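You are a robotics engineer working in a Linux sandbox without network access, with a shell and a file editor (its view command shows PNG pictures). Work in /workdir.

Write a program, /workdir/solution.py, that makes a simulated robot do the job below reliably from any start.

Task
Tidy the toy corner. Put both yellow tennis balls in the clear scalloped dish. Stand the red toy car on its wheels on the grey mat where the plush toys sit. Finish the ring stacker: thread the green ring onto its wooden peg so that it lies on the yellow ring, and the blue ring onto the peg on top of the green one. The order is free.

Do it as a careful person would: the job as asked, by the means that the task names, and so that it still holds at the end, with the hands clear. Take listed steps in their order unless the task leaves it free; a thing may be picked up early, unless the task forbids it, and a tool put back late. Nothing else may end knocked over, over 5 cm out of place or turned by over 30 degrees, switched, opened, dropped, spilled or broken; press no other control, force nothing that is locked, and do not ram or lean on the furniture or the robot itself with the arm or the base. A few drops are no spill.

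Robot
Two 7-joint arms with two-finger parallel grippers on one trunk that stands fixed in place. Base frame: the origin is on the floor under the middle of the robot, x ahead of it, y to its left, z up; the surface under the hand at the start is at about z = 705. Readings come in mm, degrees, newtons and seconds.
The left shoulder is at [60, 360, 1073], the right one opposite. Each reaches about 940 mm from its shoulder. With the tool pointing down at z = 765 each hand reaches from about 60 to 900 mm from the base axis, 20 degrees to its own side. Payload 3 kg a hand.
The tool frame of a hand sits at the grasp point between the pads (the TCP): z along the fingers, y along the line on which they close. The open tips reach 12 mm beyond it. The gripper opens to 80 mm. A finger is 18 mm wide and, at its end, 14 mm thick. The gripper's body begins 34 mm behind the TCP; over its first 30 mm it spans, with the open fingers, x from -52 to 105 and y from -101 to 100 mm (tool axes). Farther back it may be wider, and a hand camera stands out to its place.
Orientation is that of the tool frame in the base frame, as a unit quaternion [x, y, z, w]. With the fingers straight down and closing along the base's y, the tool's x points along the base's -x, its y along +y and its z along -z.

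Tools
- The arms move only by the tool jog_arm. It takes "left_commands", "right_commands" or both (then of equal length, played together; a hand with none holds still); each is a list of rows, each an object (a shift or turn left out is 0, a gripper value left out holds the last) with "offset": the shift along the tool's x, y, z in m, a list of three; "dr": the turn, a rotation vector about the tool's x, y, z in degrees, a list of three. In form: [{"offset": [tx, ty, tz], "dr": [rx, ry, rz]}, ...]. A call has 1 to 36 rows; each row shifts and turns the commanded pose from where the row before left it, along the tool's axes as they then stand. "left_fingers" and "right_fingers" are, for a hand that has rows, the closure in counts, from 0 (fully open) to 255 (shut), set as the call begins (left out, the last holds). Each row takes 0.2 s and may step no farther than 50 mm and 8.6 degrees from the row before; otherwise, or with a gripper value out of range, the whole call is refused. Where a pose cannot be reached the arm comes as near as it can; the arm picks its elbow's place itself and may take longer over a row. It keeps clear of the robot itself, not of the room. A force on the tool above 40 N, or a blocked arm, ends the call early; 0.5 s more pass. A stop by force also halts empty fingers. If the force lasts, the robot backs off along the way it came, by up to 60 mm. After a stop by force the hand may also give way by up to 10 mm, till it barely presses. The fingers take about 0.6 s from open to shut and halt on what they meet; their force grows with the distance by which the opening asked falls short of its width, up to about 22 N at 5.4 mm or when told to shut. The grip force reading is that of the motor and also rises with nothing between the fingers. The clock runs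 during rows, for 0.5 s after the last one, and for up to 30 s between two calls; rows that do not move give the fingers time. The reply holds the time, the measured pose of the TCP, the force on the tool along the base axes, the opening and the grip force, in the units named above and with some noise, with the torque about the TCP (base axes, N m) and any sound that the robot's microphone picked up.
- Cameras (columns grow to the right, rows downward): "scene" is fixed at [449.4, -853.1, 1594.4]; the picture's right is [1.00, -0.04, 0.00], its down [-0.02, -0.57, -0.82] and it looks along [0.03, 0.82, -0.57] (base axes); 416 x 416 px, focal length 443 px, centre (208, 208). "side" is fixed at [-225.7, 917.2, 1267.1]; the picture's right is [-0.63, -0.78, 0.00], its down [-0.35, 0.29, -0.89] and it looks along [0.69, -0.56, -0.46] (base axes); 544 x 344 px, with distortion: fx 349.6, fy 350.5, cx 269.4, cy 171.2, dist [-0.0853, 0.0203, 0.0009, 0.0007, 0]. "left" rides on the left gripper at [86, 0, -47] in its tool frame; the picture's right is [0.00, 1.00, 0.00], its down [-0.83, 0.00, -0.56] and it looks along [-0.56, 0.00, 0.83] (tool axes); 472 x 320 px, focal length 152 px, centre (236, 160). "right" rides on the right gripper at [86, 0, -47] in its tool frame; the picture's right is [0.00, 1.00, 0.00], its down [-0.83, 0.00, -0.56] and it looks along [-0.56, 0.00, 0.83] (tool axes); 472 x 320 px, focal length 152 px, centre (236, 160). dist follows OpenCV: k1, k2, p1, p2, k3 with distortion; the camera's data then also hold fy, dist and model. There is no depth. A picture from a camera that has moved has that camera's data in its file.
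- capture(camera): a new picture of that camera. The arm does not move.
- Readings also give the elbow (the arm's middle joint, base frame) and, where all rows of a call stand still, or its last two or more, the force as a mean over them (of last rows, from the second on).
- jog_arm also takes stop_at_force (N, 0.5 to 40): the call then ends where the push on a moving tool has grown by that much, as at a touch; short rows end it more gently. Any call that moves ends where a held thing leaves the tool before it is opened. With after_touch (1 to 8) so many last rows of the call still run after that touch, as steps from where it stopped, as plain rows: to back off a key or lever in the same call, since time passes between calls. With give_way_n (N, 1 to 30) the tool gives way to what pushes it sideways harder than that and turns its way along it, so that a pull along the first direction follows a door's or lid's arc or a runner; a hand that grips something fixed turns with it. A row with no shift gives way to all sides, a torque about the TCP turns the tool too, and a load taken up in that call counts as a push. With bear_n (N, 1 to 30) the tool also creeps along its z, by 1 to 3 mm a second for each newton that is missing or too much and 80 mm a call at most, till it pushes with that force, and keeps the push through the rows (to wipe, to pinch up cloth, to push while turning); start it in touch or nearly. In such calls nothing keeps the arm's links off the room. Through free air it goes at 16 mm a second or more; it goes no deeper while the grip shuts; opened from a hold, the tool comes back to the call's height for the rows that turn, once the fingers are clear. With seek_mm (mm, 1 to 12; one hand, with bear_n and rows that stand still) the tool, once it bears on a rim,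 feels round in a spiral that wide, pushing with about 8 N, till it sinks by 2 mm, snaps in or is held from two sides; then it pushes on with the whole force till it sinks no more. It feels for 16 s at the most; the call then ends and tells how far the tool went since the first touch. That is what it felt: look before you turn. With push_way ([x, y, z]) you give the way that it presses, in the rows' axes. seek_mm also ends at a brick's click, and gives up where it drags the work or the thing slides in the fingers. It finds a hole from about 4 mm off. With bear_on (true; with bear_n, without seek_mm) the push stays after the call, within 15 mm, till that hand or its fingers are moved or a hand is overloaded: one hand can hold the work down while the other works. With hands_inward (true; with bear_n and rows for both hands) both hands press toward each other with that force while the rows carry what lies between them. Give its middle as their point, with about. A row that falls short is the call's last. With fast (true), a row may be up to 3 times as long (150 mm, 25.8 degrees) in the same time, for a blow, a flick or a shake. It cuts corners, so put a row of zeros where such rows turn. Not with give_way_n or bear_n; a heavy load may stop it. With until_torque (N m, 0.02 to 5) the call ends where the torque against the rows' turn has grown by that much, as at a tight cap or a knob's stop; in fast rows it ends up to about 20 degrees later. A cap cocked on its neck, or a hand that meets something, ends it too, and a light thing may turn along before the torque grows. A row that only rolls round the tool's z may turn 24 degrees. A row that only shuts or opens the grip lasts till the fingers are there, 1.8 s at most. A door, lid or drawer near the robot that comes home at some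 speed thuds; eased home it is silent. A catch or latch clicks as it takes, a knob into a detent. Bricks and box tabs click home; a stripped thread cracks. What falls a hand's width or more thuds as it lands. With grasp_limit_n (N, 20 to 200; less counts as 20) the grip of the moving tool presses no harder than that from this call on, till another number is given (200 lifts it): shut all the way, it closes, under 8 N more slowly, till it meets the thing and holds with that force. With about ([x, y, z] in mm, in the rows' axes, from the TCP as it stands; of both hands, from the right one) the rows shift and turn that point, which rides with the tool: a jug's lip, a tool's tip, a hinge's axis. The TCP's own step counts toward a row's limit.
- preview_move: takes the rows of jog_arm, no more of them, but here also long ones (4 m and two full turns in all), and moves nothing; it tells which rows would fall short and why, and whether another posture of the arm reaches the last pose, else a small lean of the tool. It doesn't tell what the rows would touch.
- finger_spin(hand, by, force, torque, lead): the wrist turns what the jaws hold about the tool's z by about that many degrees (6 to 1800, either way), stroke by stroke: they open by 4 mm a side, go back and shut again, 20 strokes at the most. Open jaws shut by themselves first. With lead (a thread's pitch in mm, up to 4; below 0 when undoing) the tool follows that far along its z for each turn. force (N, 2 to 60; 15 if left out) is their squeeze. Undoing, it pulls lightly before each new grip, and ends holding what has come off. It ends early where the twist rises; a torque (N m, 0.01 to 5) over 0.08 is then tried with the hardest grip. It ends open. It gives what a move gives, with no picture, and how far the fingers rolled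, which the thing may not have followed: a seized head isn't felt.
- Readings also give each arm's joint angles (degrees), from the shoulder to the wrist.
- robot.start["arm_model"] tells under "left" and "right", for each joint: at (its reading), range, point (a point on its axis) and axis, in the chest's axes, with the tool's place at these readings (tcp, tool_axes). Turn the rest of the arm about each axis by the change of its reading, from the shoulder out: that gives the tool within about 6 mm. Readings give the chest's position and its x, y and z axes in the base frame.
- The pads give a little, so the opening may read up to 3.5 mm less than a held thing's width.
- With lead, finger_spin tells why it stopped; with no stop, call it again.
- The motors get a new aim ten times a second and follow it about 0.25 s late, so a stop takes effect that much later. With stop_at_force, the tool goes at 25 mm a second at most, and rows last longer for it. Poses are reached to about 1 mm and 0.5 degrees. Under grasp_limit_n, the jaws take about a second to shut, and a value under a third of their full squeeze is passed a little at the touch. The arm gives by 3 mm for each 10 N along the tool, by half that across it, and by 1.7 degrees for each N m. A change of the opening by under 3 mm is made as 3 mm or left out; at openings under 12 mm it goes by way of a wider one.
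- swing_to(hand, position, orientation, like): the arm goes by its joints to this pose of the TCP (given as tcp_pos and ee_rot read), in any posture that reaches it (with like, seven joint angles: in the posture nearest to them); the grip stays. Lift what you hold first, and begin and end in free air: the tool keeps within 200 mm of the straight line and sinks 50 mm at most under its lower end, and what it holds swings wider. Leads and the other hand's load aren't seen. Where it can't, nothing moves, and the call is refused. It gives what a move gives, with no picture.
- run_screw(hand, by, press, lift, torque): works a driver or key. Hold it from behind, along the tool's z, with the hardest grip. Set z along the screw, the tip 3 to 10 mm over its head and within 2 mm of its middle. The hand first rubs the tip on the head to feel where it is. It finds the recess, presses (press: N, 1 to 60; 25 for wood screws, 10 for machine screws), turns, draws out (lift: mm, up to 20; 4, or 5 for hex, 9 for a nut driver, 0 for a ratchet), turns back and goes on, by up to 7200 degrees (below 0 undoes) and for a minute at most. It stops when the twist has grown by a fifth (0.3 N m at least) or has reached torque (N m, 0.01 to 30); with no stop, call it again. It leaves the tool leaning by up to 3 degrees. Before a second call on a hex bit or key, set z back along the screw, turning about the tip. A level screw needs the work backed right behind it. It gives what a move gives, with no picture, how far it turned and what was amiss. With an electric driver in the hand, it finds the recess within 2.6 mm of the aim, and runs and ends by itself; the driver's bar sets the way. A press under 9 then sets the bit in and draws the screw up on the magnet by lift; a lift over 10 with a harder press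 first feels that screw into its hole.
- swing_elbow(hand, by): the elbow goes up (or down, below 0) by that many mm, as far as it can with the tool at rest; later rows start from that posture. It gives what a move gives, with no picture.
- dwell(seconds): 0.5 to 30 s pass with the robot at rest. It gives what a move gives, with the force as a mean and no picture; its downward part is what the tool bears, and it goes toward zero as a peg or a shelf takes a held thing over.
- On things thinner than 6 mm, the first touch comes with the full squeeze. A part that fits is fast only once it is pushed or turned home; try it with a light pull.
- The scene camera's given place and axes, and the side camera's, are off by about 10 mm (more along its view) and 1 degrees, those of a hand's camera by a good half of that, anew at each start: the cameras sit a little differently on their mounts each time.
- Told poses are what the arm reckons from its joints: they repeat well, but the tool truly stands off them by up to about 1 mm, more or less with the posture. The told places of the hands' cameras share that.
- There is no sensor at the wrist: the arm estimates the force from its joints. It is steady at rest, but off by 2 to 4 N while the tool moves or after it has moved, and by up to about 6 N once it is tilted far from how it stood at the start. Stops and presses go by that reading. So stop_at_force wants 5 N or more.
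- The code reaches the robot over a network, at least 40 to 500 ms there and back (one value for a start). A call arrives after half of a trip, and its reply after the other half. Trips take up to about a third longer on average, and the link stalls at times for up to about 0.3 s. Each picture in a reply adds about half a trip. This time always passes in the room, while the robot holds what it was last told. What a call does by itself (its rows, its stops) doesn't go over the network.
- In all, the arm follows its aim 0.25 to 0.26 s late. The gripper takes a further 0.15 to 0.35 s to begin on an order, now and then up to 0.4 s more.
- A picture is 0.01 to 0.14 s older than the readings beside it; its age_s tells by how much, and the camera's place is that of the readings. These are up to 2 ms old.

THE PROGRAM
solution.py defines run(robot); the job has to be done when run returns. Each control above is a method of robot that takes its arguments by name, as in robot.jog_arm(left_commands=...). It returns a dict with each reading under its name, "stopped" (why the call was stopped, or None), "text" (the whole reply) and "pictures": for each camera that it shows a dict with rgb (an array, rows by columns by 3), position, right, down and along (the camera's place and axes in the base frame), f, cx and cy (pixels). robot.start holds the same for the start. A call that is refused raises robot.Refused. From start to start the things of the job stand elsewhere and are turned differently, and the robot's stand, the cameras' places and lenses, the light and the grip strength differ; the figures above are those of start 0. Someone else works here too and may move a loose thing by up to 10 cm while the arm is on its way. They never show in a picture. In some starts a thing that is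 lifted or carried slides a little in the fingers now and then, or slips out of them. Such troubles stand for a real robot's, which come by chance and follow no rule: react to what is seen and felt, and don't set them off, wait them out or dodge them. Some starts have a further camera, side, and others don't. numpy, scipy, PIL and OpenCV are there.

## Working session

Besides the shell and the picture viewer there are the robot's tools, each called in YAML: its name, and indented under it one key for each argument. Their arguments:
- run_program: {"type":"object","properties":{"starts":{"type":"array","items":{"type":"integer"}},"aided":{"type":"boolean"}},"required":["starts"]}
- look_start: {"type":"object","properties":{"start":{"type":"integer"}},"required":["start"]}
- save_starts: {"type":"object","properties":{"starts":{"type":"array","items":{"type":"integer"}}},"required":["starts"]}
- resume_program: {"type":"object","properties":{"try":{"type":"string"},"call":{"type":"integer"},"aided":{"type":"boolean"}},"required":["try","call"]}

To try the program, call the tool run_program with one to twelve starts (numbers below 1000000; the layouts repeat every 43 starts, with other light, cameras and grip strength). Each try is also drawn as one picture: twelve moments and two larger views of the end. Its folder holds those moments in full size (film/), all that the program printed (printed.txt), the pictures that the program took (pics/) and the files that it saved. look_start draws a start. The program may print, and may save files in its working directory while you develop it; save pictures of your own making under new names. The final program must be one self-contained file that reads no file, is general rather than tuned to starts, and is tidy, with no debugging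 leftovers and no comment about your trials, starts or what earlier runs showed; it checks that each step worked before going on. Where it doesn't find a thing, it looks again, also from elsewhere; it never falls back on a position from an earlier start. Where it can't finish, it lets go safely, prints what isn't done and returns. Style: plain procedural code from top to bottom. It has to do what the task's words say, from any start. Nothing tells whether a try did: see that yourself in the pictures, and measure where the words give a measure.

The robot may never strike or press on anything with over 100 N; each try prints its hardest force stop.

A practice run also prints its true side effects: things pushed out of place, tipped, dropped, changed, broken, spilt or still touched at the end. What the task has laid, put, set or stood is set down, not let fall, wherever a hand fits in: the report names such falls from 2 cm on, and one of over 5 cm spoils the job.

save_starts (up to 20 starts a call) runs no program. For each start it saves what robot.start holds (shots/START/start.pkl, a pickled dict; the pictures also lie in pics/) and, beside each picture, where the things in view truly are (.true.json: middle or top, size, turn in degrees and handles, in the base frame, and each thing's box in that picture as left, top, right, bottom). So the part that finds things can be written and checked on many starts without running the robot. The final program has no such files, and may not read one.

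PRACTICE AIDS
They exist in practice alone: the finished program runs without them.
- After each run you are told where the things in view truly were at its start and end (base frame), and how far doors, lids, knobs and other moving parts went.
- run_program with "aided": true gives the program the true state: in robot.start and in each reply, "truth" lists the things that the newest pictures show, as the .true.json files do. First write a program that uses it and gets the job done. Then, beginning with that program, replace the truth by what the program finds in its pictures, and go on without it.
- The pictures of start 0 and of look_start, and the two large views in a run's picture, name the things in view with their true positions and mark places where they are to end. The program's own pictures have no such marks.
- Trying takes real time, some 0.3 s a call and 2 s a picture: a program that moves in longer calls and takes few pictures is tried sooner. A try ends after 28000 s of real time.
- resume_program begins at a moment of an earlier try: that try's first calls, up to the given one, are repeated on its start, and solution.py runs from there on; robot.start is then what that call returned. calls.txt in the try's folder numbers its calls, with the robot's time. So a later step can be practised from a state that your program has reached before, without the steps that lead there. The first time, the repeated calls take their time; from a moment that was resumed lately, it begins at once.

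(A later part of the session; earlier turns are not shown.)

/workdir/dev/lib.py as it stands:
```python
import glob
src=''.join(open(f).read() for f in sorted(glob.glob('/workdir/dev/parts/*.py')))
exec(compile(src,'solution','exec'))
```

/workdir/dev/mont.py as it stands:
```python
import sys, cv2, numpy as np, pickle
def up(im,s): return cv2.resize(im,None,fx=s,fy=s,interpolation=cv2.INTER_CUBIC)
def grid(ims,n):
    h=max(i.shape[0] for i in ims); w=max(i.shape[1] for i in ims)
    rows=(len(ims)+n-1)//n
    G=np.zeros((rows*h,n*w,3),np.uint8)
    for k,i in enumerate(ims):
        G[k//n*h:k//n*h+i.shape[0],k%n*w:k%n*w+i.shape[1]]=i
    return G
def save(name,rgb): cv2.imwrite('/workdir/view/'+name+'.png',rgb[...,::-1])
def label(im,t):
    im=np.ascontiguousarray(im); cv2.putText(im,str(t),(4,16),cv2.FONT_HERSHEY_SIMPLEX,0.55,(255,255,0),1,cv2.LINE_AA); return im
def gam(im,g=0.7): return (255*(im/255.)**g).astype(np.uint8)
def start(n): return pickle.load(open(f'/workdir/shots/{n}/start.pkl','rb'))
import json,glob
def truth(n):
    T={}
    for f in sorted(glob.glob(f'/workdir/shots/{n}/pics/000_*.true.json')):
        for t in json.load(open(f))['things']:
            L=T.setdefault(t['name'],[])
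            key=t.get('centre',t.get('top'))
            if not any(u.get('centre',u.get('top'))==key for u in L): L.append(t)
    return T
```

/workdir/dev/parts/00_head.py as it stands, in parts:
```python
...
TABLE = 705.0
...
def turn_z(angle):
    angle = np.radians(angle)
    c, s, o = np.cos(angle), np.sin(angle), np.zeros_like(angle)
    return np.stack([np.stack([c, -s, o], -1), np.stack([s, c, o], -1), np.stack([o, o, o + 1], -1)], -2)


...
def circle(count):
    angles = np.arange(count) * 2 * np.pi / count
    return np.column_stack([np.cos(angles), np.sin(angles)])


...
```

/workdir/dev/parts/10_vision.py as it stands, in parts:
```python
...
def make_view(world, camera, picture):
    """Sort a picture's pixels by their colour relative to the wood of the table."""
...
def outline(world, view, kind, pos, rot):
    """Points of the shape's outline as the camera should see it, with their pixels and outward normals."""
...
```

```bash
cd /workdir/runs/005_start0; head -130 log.txt | cut -c1-260
```

```text
  #1 t4 swing_to l   p [ 360.   480.  1095.1] q [-23, -43, 1, 154, 1, 69, -23] dq 1 F [0.1, 0.9, -0.2] w 80.0  
  #2 t6 swing_to r   p [560.5   9.3 965.4] q [40, 26, 0, 97, -12, 71, 0] dq 1 F [1.3, 1.6, 0.8] w 80.0  
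  #3 t8 swing_to r   p [499.8 -17.4 948.1] q [49, 24, -4, 104, -22, 79, -35] dq 2 F [0.1, 0.9, -0.2] w 80.0  
 #4 look 1 right st(q0.73 d333)[ 2.6 -2.5] bl(q1.00 d324)[1. 0.]
  #5 t11 swing_to r   p [606.5  19.6 953. ] q [38, 38, -2, 79, -6, 80, 10] dq 0 F [0.3, 0.0, 0.2] w 80.0  
  #6 t13 swing_to r   p [714.6  19.5 971.2] q [28, 52, -1, 53, 11, 82, 55] dq 1 F [-1.0, 0.4, 0.5] w 80.0  
 #7 look 2 right st(q0.63 d290)[ 1.  -1.7] ca(q0.82 d417)[ 3.8 -1. ]y-1 bl(q0.80 d387)[-0.2 -0.1]
  #8 t17 swing_to r   p [605.9 113.2 976.8] q [34, 33, 2, 90, 34, 54, 70] dq 1 F [-0.9, -0.5, -0.3] w 80.0  
  #9 t19 swing_to r   p [480.1  74.4 947.9] q [38, 13, 6, 126, 57, 27, 85] dq 3 F [-0.6, 0.5, 0.3] w 80.0  
 #10 look 3 right di(q0.85 d363)[-2.  -0.7] st(q0.75 d332)[-0.  -1.3] ca(q0.90 d537)[ 1.6 -0.3]y-1 bl(q0.90 d377)[-1.3 -1.3] gr(q0.89 d396)[-1.7 -0.1]
  #11 t22 swing_to r   p [ 530.1 -235.7 1056.9] q [6, -14, 3, 139, 29, 48, 29] dq 1 F [-0.2, 1.0, -0.2] w 80.0  
  #12 t24 swing_to r   p [ 359.5 -499.7 1095. ] q [-28, -41, 2, 152, 2, 68, -27] dq 1 F [-0.1, 0.8, 1.0] w 80.0  
  #13 t27 swing_to l   p [ 458.   354.3 1034.3] q [-8, -23, 0, 149, 26, 58, 18] dq 0 F [1.4, 2.9, 1.8] w 80.0  
  #14 t28 swing_to l   p [500.1 230.8 948.3] q [6, -3, 2, 145, 51, 46, 59] dq 3 F [1.5, 2.0, 1.4] w 80.0  
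 #15 look 4 left di(q0.78 d330)[-2.6 -1. ] st(q0.71 d340)[ 0.1 -1. ] ca(q0.96 d512)[ 1.9 -0.5]y-1 bl(q0.74 d409)[-1.4 -1.3] gr(q0.95 d398)[-1.7 -0.1]
  #16 t32 swing_to l   p [734.6 405.7 971.1] q [-1, 36, -3, 80, 1, 77, -4] dq 0 F [-0.9, 1.1, 0.7] w 80.0  
 #17 look 5 left ma(q0.85 d330)@[662. 436. 705.] di(q0.72 d332)[-2.  -0.7] st(q0.79 d452)[ 0. -1.] ca(q0.94 d453)[ 2.3 -0.4]y-1 ba(q0.97 d368)[-0.4  0.5]
  #18 t36 swing_to l   p [621.9 522.3 974. ] q [-7, 15, -3, 114, -26, 59, -34] dq 1 F [1.3, -0.8, 1.0] w 80.0  
  #19 t38 swing_to l   p [480.  540.2 947.6] q [-10, -5, -6, 147, -55, 42, -63] dq 5 F [1.6, 0.3, 1.6] w 80.0  
 #20 look 6 left ma(q0.62 d406)@[662. 435. 705.] di(q0.51 d411)[-1.7 -0.8] ba(q0.89 d343)[-0.1 -0.5] ba(q0.92 d308)[ 0.1 -0.5]
t38 survey scene [ 2.7  0.8 -7.1] [ 0.1  0.1 -0.4] right [ 3.1  0.3 -2.9] [ 0.4  0.  -0.7] left [-3.9 -3.2  1.3] [ 0.2 -0.8 -0. ] side [ 5.3 -6.  -6.4] [ 0.2 -0.2  0.5] corner [662.1 435.3 705. ] (11.4s)
t38 plan_pick car@[914. 178. 736.] left place c4.6 head -20 lean 35 -> [797. 585. 736.] (0.7s)
  #21 t42 swing_to l   p [732.2 381.1 928.4] q [-5, 25, 4, 112, -31, 29, -125] dq 1 F [0.8, 1.0, -0.5] w 80.0  
  #22 t45 swing_to l   p [882.1 189.9 890. ] q [0, 55, 14, 76, -11, 16, -185] dq 4 F [2.4, -0.6, -0.3] w 80.0  
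 #23 look 7 left ca(q1.00 d234)[-1.4 -0.2]y-180
t45 plan_pick car@[911. 179. 736.] left place c4.6 head -19 lean 43 -> [817. 600. 736.] (1.4s)
  #24 t48 jog_arm l 2  p [883.  187.9 886.7] q [1, 56, 13, 80, -12, 3, -183]  F [1.5, -0.6, 0.1] w 80.0  
  #25 t50 jog_arm l 7  p [882.9 189.3 787. ] q [2, 69, 12, 72, -14, -1, -182]  F [1.6, -0.6, 1.7] w 80.0  
 #26 look 8 left ca(q0.83 d141)[-0.8 -0.6]y-0
  #27 t52 jog_arm l 7  p [883.2 188.3 886.6] q [1, 55, 13, 80, -12, 4, -183]  F [2.3, -0.4, -0.6] w 80.0  
t52 grasp car left place False (0.2s)
t52 plan_pick car@[911. 178. 736.] left place c2.9 head -19 lean 35 -> [807. 630. 736.] (0.7s)
  #28 t55 swing_to l   p [879.2 189.9 889.2] q [1, 54, 14, 78, -12, 15, -183] dq 6 F [3.1, -0.1, 0.5] w 80.0  
 #29 look 9 left ca(q0.99 d232)[-1.  -0.1]y180
t55 plan_pick car@[911. 179. 736.] left place c5.0 head -19 lean 43 -> [807. 585. 736.] (1.3s)
  #30 t58 jog_arm l 2  p [883.2 188.1 887.6] q [0, 56, 13, 80, -13, 3, -182]  F [1.8, 0.7, 0.6] w 80.0  
  #31 t60 jog_arm l 7  p [884.2 188.2 786.4] q [2, 69, 12, 71, -11, -1, -185]  F [2.2, 0.1, 2.1] w 80.0  
 #32 look 10 left ca(q0.82 d142)[-3.6  0.4]y180
  #33 t62 jog_arm l 10  p [912.4 178.  749.4] q [4, 83, 14, 49, -11, 7, -187]  F [3.5, -0.1, 0.9] w 80.0  
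  #34 t64 jog_arm l 1 255 p [912.4 178.1 749.6] q [4, 83, 14, 49, -11, 6, -187]  F [3.6, 0.0, 0.9] w 37.8  
t64 grasp car left place True (0.2s)
  #35 t69 jog_arm l 17  p [853.1 421.7 762.6] q [4, 64, -12, 85, -4, -11, -162]  F [2.5, -0.5, 1.1] w 37.8  
 #36 look 11 scene di(q0.77 d1450)[-2. -1.] st(q0.84 d1247)[ 0.1 -1. ] caH[-4.  -1.1 13. ]y-180 bl(q0.98 d1188)[-1.1 -1. ] ba(q0.89 d1737)[-0.  -0.5] ba(q0.81 d1684)[-0.3 -0.4]
      moved toy car [912.0, 179.0, 736.0] -> [853.0, 422.0, 736.0]
      moved front wheels of the red toy car [946.0, 167.0, 721.0] -> [888.0, 429.0, 722.0]
      moved rear wheels of the red toy car [878.0, 191.0, 721.0] -> [817.0, 415.0, 722.0]
  #37 t74 jog_arm l 11  p [819.9 585.8 765.9] q [-3, 64, -17, 86, -3, -10, -154]  F [2.5, -1.0, -0.4] w 37.8  
    load car was [-12.3   0.    7.1] now [-27.2   0.8  32. ] turned 15.6 tilt 15.5 
 #38 look 12 left caH[  2.   -0.1 -15.1]y-180
      moved toy car [853.0, 422.0, 736.0] -> [820.0, 586.0, 739.0]
      moved front wheels of the red toy car [888.0, 429.0, 722.0] -> [852.0, 602.0, 725.0]
      moved rear wheels of the red toy car [817.0, 415.0, 722.0] -> [787.0, 569.0, 725.0]
t74 carry place [816.6 585.3 736. ] (3.0s)
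  #39 t76 jog_arm l 1  p [815.3 585.2 765.8] q [-3, 64, -17, 87, -3, -11, -154]  F [2.8, -0.6, -1.4] w 37.8  
  #40 t78 jog_arm l 2  p [813.3 585.4 768.7] q [-3, 63, -17, 88, -4, -11, -154]  F [2.4, -1.5, -0.7] w 37.8  
t78 lower True z -9.3 (0.0s)
  #41 t79 jog_arm l 1 0 p [813.6 586.3 768.6] q [-3, 63, -17, 88, -4, -11, -154]  F [2.5, -0.7, 0.6] w 80.0  
  #42 t82 jog_arm l 10  p [783.3 569.8 905.8] q [2, 40, -20, 106, -1, -6, -161]  F [2.1, -1.6, 1.2] w 80.0  
 #43 look 13 left ma(q0.55 d363)@[662. 435. 705.] ca(q1.00 d254)[-1.4 -1.2]y180
      moved toy car [820.0, 586.0, 739.0] -> [810.0, 586.0, 736.0]
      moved rear wheels of the red toy car [787.0, 569.0, 725.0] -> [777.0, 571.0, 721.0]
      moved front wheels of the red toy car [852.0, 602.0, 725.0] -> [843.0, 602.0, 721.0]
t82 plan_pick green@[279. 209. 714.] left place c6.4 head 140 lean 44 -> [632.  51. 784.] (3.1s)
  #44 t88 swing_to l   p [690.9 364.3 842.6] q [14, 30, -14, 119, 0, 20, -109] dq 2 F [2.0, -0.2, 0.3] w 80.0  
  #45 t90 swing_to l   p [510.3 218.9 825.3] q [24, 20, -5, 131, -3, 45, -54] dq 1 F [1.6, 0.7, 1.5] w 80.0  
  #46 t92 swing_to l   p [307.1 185.2 857.2] q [38, 9, -1, 143, -2, 71, -2] dq 2 F [1.3, 0.4, 2.6] w 80.0  
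 #47 look 14 left ba(q0.70 d502)[ 0.  -0.6] gr(q1.00 d237)[-0.5 -0.2]
t92 plan_pick green@[280. 209. 714.] left place c4.9 head 140 lean 44 -> [632.  51. 784.] (1.7s)
  #48 t95 jog_arm l 1  p [307.4 184.8 857.2] q [38, 10, -1, 143, -2, 71, -2]  F [1.5, 0.2, 2.0] w 80.0  
  #49 t97 jog_arm l 7  p [307.7 185.5 757.6] q [35, 26, 2, 140, -4, 58, 0]  F [1.4, 0.1, 2.9] w 80.0  
 #50 look 15 left gr(q0.94 d135)[-0.7  0.1]
  #51 t100 jog_arm l 11  p [280.6 208.1 720.6] q [35, 30, 1, 145, -5, 49, 0]  F [1.2, -0.4, 4.2] w 80.0  
  #52 t102 jog_arm l 1 255 p [280.6 208.  720.6] q [35, 30, 1, 145, -5, 49, 0]  F [1.1, -0.6, 4.2] w 70.6  
t102 grasp green left place True (0.1s)
  #53 t106 jog_arm l 14  p [439.1  91.7 732.3] q [44, 41, 0, 115, -33, 63, -18]  F [0.5, 0.1, 0.8] w 70.6  
 #54 look 16 scene ma(q0.86 d1582)@[662. 435. 705.] di(q0.56 d1451)[-1.6 -1. ] st(q0.78 d1248)[ 0.2 -1.1] ca(q0.87 d1718)[-1.8 -0.8]y180 bl(q1.00 d1187)[-1.  -0.7] ba(q0.80 d1737)[ 0.1 -0.7] ba(q0.83 d1684)[-0.4 -0.5] grH[ 0.1  0.5 -0.3]
      moved green stacking ring [280.0, 209.0, 714.0] -> [439.0, 93.0, 726.0]
  #55 t110 jog_arm l 16  p [496.3  49.2 740.8] q [46, 44, 0, 108, -43, 61, -28]  F [0.8, -2.2, 2.1] w 0.0 stopped in row 5 (left hand): the held thing left the tool; the commanded pose is now the measured one 
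t110 STOP jog_arm stopped in row 5 (left hand): the held thing left the tool; the commanded pose is now the measured one
t110 glide short by [ -81.3   59.1 -133.8] (0.0s)
t110 carry place None (2.9s)
  #56 t113 jog_arm l 12  p [496.2  49.3 924.6] q [45, 22, 2, 113, -39, 75, -39]  F [1.5, -1.6, 1.4] w 0.0  
  #57 t114 jog_arm l 1 0 p [496.2  49.1 924.7] q [45, 22, 2, 113, -39, 75, -39]  F [1.4, -1.6, 1.4] w 80.0  
  #58 t117 dwell r   p [ 359.9 -499.9 1094.9] q [-28, -41, 2, 152, 2, 68, -27]  F [0.5, 0.0, 0.8] w 80.0  
 #59 look 17 left ma(q0.33 d494)@[661. 435. 705.] di(q0.84 d365)[-1.7 -1.2] st(q0.71 d299)[ 0.4 -1. ] bl(q0.88 d338)[-0.9 -0.8] gr(q1.00 d305)[-0.7  0.1]
      moved green stacking ring [439.0, 93.0, 726.0] -> [484.0, 73.0, 714.0]
t117 plan_pick green@[483.  73. 714.] left place c4.0 head 60 lean 44 -> [632.  51. 784.] (1.0s)
  #60 t120 swing_to l   p [465.1  41.5 857.3] q [57, 24, -8, 122, -45, 60, -38] dq 1 F [2.9, -0.3, 1.9] w 80.0  
 #61 look 18 left di(q0.93 d327)[-1.7 -1.3] st(q0.89 d254)[ 0.6 -0.5] bl(q0.76 d272)[-0.4 -1.9] gr(q1.00 d237)[-0.1 -0.1]
t120 plan_pick green@[484.  73. 714.] left place c4.0 head 60 lean 44 -> [633.  51. 784.] (1.0s)
  #62 t122 jog_arm l 1  p [465.3  41.3 857.4] q [57, 24, -8, 122, -44, 60, -38]  F [2.6, -0.9, 1.5] w 80.0  
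  #63 t124 jog_arm l 7  p [465.8  41.2 757.3] q [56, 38, -8, 118, -48, 53, -31]  F [2.4, -1.3, 2.6] w 80.0  
 #64 look 19 left di(q0.43 d272)[-1.  -2.8] st(q0.85 d184)[-0.7  0.2] gr(q0.93 d134)[0.  0.3]
  #65 t127 jog_arm l 11  p [483.1  71.6 720.4] q [54, 42, -10, 118, -51, 48, -30]  F [1.8, -3.2, 2.1] w 80.0  
  #66 t129 jog_arm l 1 255 p [482.9  72.1 720.5] q [54, 42, -10, 118, -51, 48, -29]  F [1.8, -2.8, 2.1] w 70.6  
t129 grasp green left place True (0.2s)
  #67 t133 jog_arm l 13  p [575.2  -7.3 874.5] q [52, 33, -7, 105, -50, 57, -53]  F [0.4, -0.4, 0.4] w 69.8  
    load green was [-3.4  0.   5.8] now [-7.5  1.   9. ] turned 3.6 tilt 3.5 
 #68 look 20 left di(q0.72 d375)[-1.6 -1.4] st(q0.84 d224)[0.9 0. ] grH[ 0.5 -0.3 -2.2]tilt7
      moved green stacking ring [484.0, 73.0, 714.0] -> [576.0, -7.0, 865.0]
t133 carry place [632.9  52.  784. ] (2.0s)
  #69 t136 jog_arm l 7  p [631.3  51.8 874.3] q [48, 34, -12, 106, -52, 50, -58]  F [0.4, -1.3, 1.7] w 69.8  
    load green was [-7.5  1.   9. ] now [-5.   1.  12.1] turned 23.7 tilt 27.2 
 #70 look 21 left ma(q0.45 d444)@[661. 435. 705.] di(q0.77 d345)[-1.6 -1.5] ba(q0.48 d577)[-0.5 -0.5] grH[ 3.3  1.6 -2.9]tilt7
      moved green stacking ring [576.0, -7.0, 865.0] -> [632.0, 53.0, 865.0]
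  #71 t137 jog_arm l 1  p [629.2  50.1 874.4] q [48, 34, -12, 106, -52, 50, -57]  F [1.7, -0.5, 1.2] w 69.8  
  #72 t142 jog_arm l 22  p [627.8  48.8 797.2] q [47, 43, -12, 103, -54, 46, -52]  F [2.5, -1.5, 3.3] w 69.8 stopped in row 21 (left hand): the force on the tool changed by as much as was asked; the commanded pose now lies on the row's line, as far along as t 
t142 glide short by [-1.1 -0.4  9. ] (0.0s)
t142 lower True z 1.0 (0.2s)
  #73 t143 jog_arm l 1 0 p [627.8  48.9 797.1] q [47, 43, -12, 103, -54, 46, -52]  F [1.8, -1.4, 3.2] w 79.6  
  #74 t146 jog_arm l 10  p [603.7  23.5 932.6] q [49, 27, -9, 107, -50, 57, -60]  F [0.7, -1.9, 0.2] w 79.6  
 #75 look 22 left ma(q0.65 d500)@[661. 435. 705.] di(q0.79 d398)[-1.6 -1.6] bl(q0.92 d364)[-0.8 -0.8] ba(q0.78 d625)[-0.5 -0.4] gr(q0.98 d242)[0.5 0.5]
      moved green stacking ring [632.0, 53.0, 865.0] -> [628.0, 49.0, 784.0]
t146 plan_pick blue@[479. -62. 715.] right place c4.0 head -60 lean 44 -> [633.  52. 802.] (1.4s)
  #76 t151 swing_to l   p [ 545.8  340.9 1057. ] q [13, -8, -4, 130, -24, 64, -42] dq 0 F [1.2, -0.4, 0.5] w 79.6  
  #77 t153 swing_to l   p [ 360.3  479.3 1094.8] q [-23, -42, 1, 153, 1, 69, -23] dq 1 F [1.1, -0.1, 1.8] w 79.6  
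  #78 t156 swing_to r   p [ 493.4 -314.9 1007.3] q [15, -8, -2, 137, -20, 65, -33] dq 1 F [-0.3, 0.2, 1.3] w 80.0  
  #79 t158 swing_to r   p [460.5 -30.  857.9] q [58, 25, -7, 121, -44, 62, -38] dq 2 F [1.9, 1.2, -0.3] w 80.0  
 #80 look 23 right bl(q1.00 d241)[-0.3 -0.9] gr(q0.89 d252)[ 0.2 -0.7]
t158 plan_pick blue@[480. -62. 714.] right place c3.2 head -60 lean 44 -> [633.  51. 802.] (1.3s)
  #81 t160 jog_arm r 1  p [461.4 -30.2 858.1] q [58, 25, -7, 121, -44, 62, -38]  F [1.9, 0.8, 0.0] w 80.0  
  #82 t162 jog_arm r 7  p [462.  -29.4 756.5] q [57, 38, -7, 117, -47, 54, -31]  F [0.5, -0.1, -0.2] w 80.0  
 #83 look 24 right bl(q0.86 d139)[-0.3 -0.9]
  #84 t165 jog_arm r 10  p [477.9 -60.5 721.3] q [55, 43, -9, 117, -50, 49, -29]  F [0.6, 1.2, -0.3] w 80.0  
  #85 t166 jog_arm r 1 255 p [477.9 -60.3 721.5] q [55, 43, -9, 117, -50, 49, -30]  F [0.6, 1.2, -0.3] w 58.9  
t166 grasp blue right place True (0.2s)
  #86 t172 jog_arm r 20  p [591.3 123.  874.1] q [54, 56, -4, 64, -37, 81, -55]  F [0.0, 1.7, -0.1] w 58.9  
    load blue was [-3.5 -0.   7. ] now [-3.4  0.5  7.7] turned 3.1 tilt 3.3 
 #87 look 25 right blH[ 0.3 -1.7 -0.8] gr(q0.83 d195)[ 0.5 -0.7]
      moved blue stacking ring [480.0, -61.0, 714.0] -> [592.0, 122.0, 867.0]
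```

```bash
cd /workdir/runs/005_start0; sed -n 131,185p log.txt | cut -c1-230; grep -B3 "grasp ball" log.txt | grep jog | grep -v " 1 0 p" | cut -c1-200 | tail -20
```

```text
t172 carry place [632.7  51.5 802. ] (1.7s)
  #88 t175 jog_arm r 7  p [632.   54.7 875. ] q [51, 50, -7, 76, -38, 72, -57]  F [0.7, 2.3, 0.3] w 58.9  
    load blue was [-3.4  0.5  7.7] now [-3.8  0.3  7.7] turned 0.3 tilt 3.0 
 #89 look 26 right blH[ 0.  -0.7 -1.2]
      moved blue stacking ring [592.0, 122.0, 867.0] -> [633.0, 53.0, 868.0]
  #90 t176 jog_arm r 1  p [632.2  53.6 874.8] q [51, 50, -7, 76, -38, 72, -57]  F [1.0, 2.5, 0.4] w 58.9  
  #91 t181 jog_arm r 19  p [631.3  54.2 809.2] q [50, 57, -7, 74, -39, 69, -54]  F [0.6, 0.7, 1.0] w 58.9 stopped in row 19 (right hand): the force on the tool changed by as much as was asked; the commanded pose now lies on the ro
t181 glide short by [-0.4  0.3  7. ] (0.0s)
t181 lower True z -1.0 (0.4s)
  #92 t182 jog_arm r 1 0 p [631.3  54.2 809.1] q [50, 57, -7, 74, -39, 69, -54]  F [0.6, 0.7, 0.7] w 80.0  
  #93 t184 jog_arm r 10  p [613.7  84.7 945.1] q [53, 46, -6, 72, -37, 81, -59]  F [1.0, 1.6, -0.6] w 80.0  
 #94 look 27 right bl(q0.99 d237)[-0.1 -1. ]
      moved blue stacking ring [633.0, 53.0, 868.0] -> [632.0, 53.0, 802.0]
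t184 plan_pick ball@[321. 651. 738.] left place c4.0 head -165 lean 15 -> [508. 301. 745.] (1.5s)
  #95 t190 swing_to r   p [ 598.9 -311.2 1088.6] q [16, 3, -4, 112, -18, 75, -43] dq 3 F [-0.9, 0.1, 0.5] w 80.0  
  #96 t192 swing_to r   p [ 360.7 -500.3 1095.6] q [-28, -41, 3, 152, 2, 69, -27] dq 1 F [-0.2, 1.0, 0.5] w 80.0  
  #97 t195 swing_to l   p [334.9 654.4 890.1] q [-40, 1, -5, 146, -10, 47, -22] dq 2 F [1.3, 1.6, 1.6] w 79.6  
 #98 look 28 left di(q0.76 d472)[-1.5 -1.4] ba(q0.90 d226)[ 0.1 -1.5]
t195 plan_pick ball@[321. 651. 738.] left place c3.7 head -165 lean 15 -> [508. 301. 745.] (1.4s)
  #99 t198 jog_arm l 1  p [335.  654.4 890. ] q [-40, 0, -5, 146, -10, 46, -22]  F [0.7, 1.2, 1.4] w 79.6  
  #100 t200 jog_arm l 7  p [333.4 654.3 789.9] q [-42, 17, -4, 146, -12, 32, -19]  F [0.8, 1.7, 1.7] w 79.6  
 #101 look 29 left ba(q0.88 d132)[ 0.  -1.4]
  #102 t203 jog_arm l 10  p [322.6 650.4 741.8] q [-41, 24, -5, 146, -14, 24, -18]  F [0.8, 1.1, 3.2] w 79.6  
  #103 t206 jog_arm l 1 255 p [322.2 650.1 741.4] q [-41, 24, -5, 146, -14, 24, -18]  F [1.1, 0.7, 1.2] w 46.4  
  #104 t207 jog_arm l 1 0 p [322.3 650.2 741.5] q [-41, 24, -5, 146, -14, 24, -18]  F [1.3, 0.9, 1.4] w 80.0  
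  #105 t209 jog_arm l 10  p [334.6 653.6 890.2] q [-41, 0, -4, 147, -10, 46, -22]  F [0.7, 2.1, -0.1] w 80.0  
t209 grasp ball left place False (0.1s)
  #106 t212 swing_to l   p [343.6 689.5 888.2] q [-50, 16, -1, 124, 5, 73, 6] dq 0 F [1.0, 1.5, 0.0] w 80.0  
 #107 look 30 left di(q0.59 d462)[-1.5 -1.3] ba(q0.92 d237)[ 1.  -1.1] ba(q0.84 d336)[-0.4 -0.7]
t212 check_on ball True (1.2s)
t212 plan_pick ball@[554. 587. 738.] left place c3.2 head -105 lean 15 -> [552. 345. 745.] (1.0s)
  #108 t215 swing_to l   p [557.7 600.7 890.8] q [-25, 20, -4, 118, 15, 53, 36] dq 0 F [1.2, 1.4, 0.6] w 80.0  
 #109 look 31 left ma(q0.75 d292)@[662. 435. 705.] ca(q0.96 d351)[-1.5 -0.6]y180 ba(q0.88 d336)[0.5 0.4] ba(q0.94 d227)[ 0.2 -0.9]
t215 plan_pick ball@[554. 587. 738.] left place c3.1 head -105 lean 15 -> [543. 347. 745.] (1.4s)
  #110 t218 jog_arm l 1  p [557.2 600.7 889.7] q [-25, 20, -4, 118, 15, 53, 36]  F [0.1, 1.6, 0.9] w 80.0  
  #111 t220 jog_arm l 7  p [558.1 600.4 790.9] q [-25, 32, -2, 117, 18, 42, 33]  F [0.6, 1.1, 1.5] w 80.0  
 #112 look 32 left ba(q0.95 d132)[ 0.3 -1.3]
  #113 t223 jog_arm l 11  p [553.7 588.  741.8] q [-26, 38, -1, 117, 20, 37, 31]  F [1.3, 1.5, 3.1] w 80.0  
  #114 t225 jog_arm l 1 255 p [554.2 588.1 742. ] q [-25, 38, -1, 117, 20, 38, 31]  F [1.3, 1.8, 1.0] w 46.8  
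  #115 t226 jog_arm l 1 0 p [554.3 588.1 741.9] q [-25, 38, -1, 117, 20, 38, 31]  F [1.4, 1.8, 1.4] w 80.0  
  #116 t229 jog_arm l 10  p [557.7 600.7 890.3] q [-24, 20, -5, 118, 16, 54, 36]  F [-0.5, 1.4, -1.0] w 80.0  
t229 grasp ball left place False (0.2s)
  #117 t232 swing_to l   p [489.3 624.2 911.3] q [-30, 6, -3, 139, 21, 31, 99] dq 0 F [2.0, 0.5, 1.3] w 80.0  
 #118 look 33 left di(q0.51 d364)[-1.5 -1.2] ba(q0.92 d341)[0.6 0.3] ba(q0.94 d236)[ 0.9 -0.9]
t232 check_on ball True (1.3s)
t232 plan_pick ball@[322. 650. 738.] left place c4.3 head -45 lean 15 -> [517. 336. 745.] (1.8s)
  #119 t237 swing_to l   p [311.2 660.3 889.9] q [-55, -5, 2, 155, 27, 34, 59] dq 4 F [2.6, 1.2, 0.9] w 80.0  
 #120 look 34 left ba(q0.93 d226)[ 0.9 -1. ]
t237 plan_pick ball@[322. 649. 738.] left place c4.6 head -45 lean 15 -> [511. 329. 745.] (1.7s)
  #121 t239 jog_arm l 1  p [312.8 659.2 889.6] q [-55, -4, 2, 155, 27, 35, 59]  F [2.0, 1.2, 1.6] w 80.0  
  #122 t241 jog_arm l 7  p [312.1 658.8 790.6] q [-58, 14, 8, 152, 42, 20, 44]  F [0.9, 1.4, 1.9] w 80.0  
 #123 look 35 left ba(q0.93 d132)[ 1.3 -0.9]
  #124 t244 jog_arm l 11  p [321.8 649.3 742.1] q [-59, 24, 12, 149, 49, 13, 39]  F [1.1, 1.4, 0.9] w 80.0  
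  #125 t246 jog_arm l 1 255 p [321.8 649.2 741.2] q [-59, 24, 13, 149, 49, 13, 39]  F [1.1, 1.5, 0.9] w 47.2  
  #126 t247 jog_arm l 1 0 p [321.8 649.2 741.6] q [-59, 24, 12, 149, 49, 13, 39]  F [2.0, 1.5, 0.3] w 80.0  
  #103 t206 jog_arm l 1 255 p [322.2 650.1 741.4] q [-41, 24, -5, 146, -14, 24, -18]  F [1.1, 0.7, 1.2] w 46.4  
  #105 t209 jog_arm l 10  p [334.6 653.6 890.2] q [-41, 0, -4, 147, -10, 46, -22]  F [0.7, 2.1, -0.1] w 80.0  
  #114 t225 jog_arm l 1 255 p [554.2 588.1 742. ] q [-25, 38, -1, 117, 20, 38, 31]  F [1.3, 1.8, 1.0] w 46.8  
  #116 t229 jog_arm l 10  p [557.7 600.7 890.3] q [-24, 20, -5, 118, 16, 54, 36]  F [-0.5, 1.4, -1.0] w 80.0  
  #125 t246 jog_arm l 1 255 p [321.8 649.2 741.2] q [-59, 24, 13, 149, 49, 13, 39]  F [1.1, 1.5, 0.9] w 47.2  
  #127 t250 jog_arm l 10  p [312.1 658.  889.9] q [-55, -5, 2, 155, 27, 35, 60]  F [2.5, 1.4, -1.5] w 80.0  
  #136 t265 jog_arm l 1 255 p [321.3 649.9 741.2] q [-45, 24, -3, 145, 19, 25, 9]  F [0.5, 1.8, 1.9] w 47.2  
  #138 t269 jog_arm l 10  p [325.6 662.2 890.4] q [-42, 1, -9, 146, 8, 48, 18]  F [1.2, 2.4, -0.5] w 79.6  
  #147 t286 jog_arm l 1 255 p [554.2 587.  741.7] q [-24, 35, 0, 125, 0, 19, -85]  F [0.5, 0.8, 1.6] w 48.8  
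  #149 t290 jog_arm l 10  p [553.9 587.3 891.4] q [-25, 15, 0, 129, 0, 36, -84]  F [1.4, 1.2, 0.8] w 80.0  
  #156 t305 jog_arm l 1 255 p [322.4 648.1 741.6] q [-41, 24, -9, 148, -60, 13, -36]  F [1.5, 0.8, 2.9] w 47.2  
  #158 t309 jog_arm l 10  p [331.1 638.8 889.4] q [-44, -6, 1, 156, -29, 33, -63]  F [0.8, 0.2, 1.5] w 80.0  
  #168 t328 jog_arm l 1 255 p [554.3 586.4 741.7] q [-26, 35, 1, 125, -2, 20, 37]  F [0.6, 0.5, 2.3] w 47.2  
  #170 t332 jog_arm l 10  p [553.9 586.  891.7] q [-26, 15, 1, 129, 0, 37, 36]  F [0.9, 1.3, 0.3] w 80.0  
  #177 t347 jog_arm l 1 255 p [320.8 648.5 742. ] q [-48, 24, 0, 147, 35, 22, 23]  F [-0.1, 0.9, 1.1] w 49.5  
  #179 t351 jog_arm l 10  p [317.6 660.9 891. ] q [-44, -2, -8, 150, 17, 43, 39]  F [1.5, 2.0, -1.2] w 79.6  
  #188 t368 jog_arm l 1 255 p [555.8 587.4 741.2] q [-26, 38, -1, 117, 20, 37, 32]  F [0.8, 0.9, 2.7] w 49.1  
  #190 t372 jog_arm l 10  p [559.3 600.2 889.4] q [-24, 20, -4, 118, 15, 53, 36]  F [1.8, 1.3, -0.1] w 80.0  
  #197 t386 jog_arm l 1 255 p [321.7 649.1 741.1] q [-45, 25, -2, 145, 10, 25, 3]  F [0.9, 2.0, 1.6] w 47.2  
  #199 t389 jog_arm l 10  p [328.  660.3 889.7] q [-43, 1, -6, 146, 4, 48, 8]  F [0.4, 2.1, 0.7] w 80.0  
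```

```bash
cd /workdir/dev; cat > replay.py <<'EOF'
from lib import *
import pickle,sys,mont
from mont import save,up,gam,label
np.set_printoptions(suppress=True,linewidth=170,precision=1)
NM={'ball':'tennis ball','green':'green stacking ring','blue':'blue stacking ring','car':'toy car','stacker':'ring stacker','dish':'clear scalloped dish'}
def load(run): return pickle.load(open(f'/workdir/runs/{run}/pics.pkl','rb'))
def world_of(P,i):
    c,p,r,T,m,corner,l=P[i]
    w=dict(mounts=P[-1][4],corner=corner,wood={},things={},reading=r,load=l,tracks=[],anchors=[],sightings=[],views=[],balls=[])
    for j in range(min(i,8)):
        if P[j][0]==c: w['reading']=P[j][2]; make_view(w,c,P[j][1])
    w['reading']=r
    return w,make_view(w,c,p),T,l
def overlay(w,v,kind,pos,rot,s=2,col=(255,255,0),im=None):
    if im is None: im=up(gam(np.clip(v['rgb'],0,255).astype(np.uint8)),s).copy()
    for x,y in (outline(w,v,kind,pos,rot)[1]+0.5)*s: cv2.circle(im,(int(x),int(y)),1,col,-1)
    return im
def true_pose(T,kind,near):
    u=min((u for u in T if u['name']==NM[kind]),key=lambda u:np.linalg.norm(np.array(u['centre'])-near),default=None)
    if u is None: return None
    p=np.array(u['centre'],float)
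    if kind=='stacker': p[2]=TABLE+43
    return p,turn_z(u['yaw'] if kind=='car' else 0.)
EOF
cat > t_v.py <<'EOF'
from replay import *
P=load('005_start0'); ims=[]
for i,k in ((7,'car'),(11,'car'),(19,'green'),(20,'green')):
    w,v,T,l=world_of(P,i); p,R=true_pose(T,k,np.zeros(3)); im=overlay(w,v,k,p,R,2.2)
    ims.append(im[200:700,270:770])
save('t',mont.grid(ims,2))
EOF
python3 t_v.py
```

```text
(no output)
```

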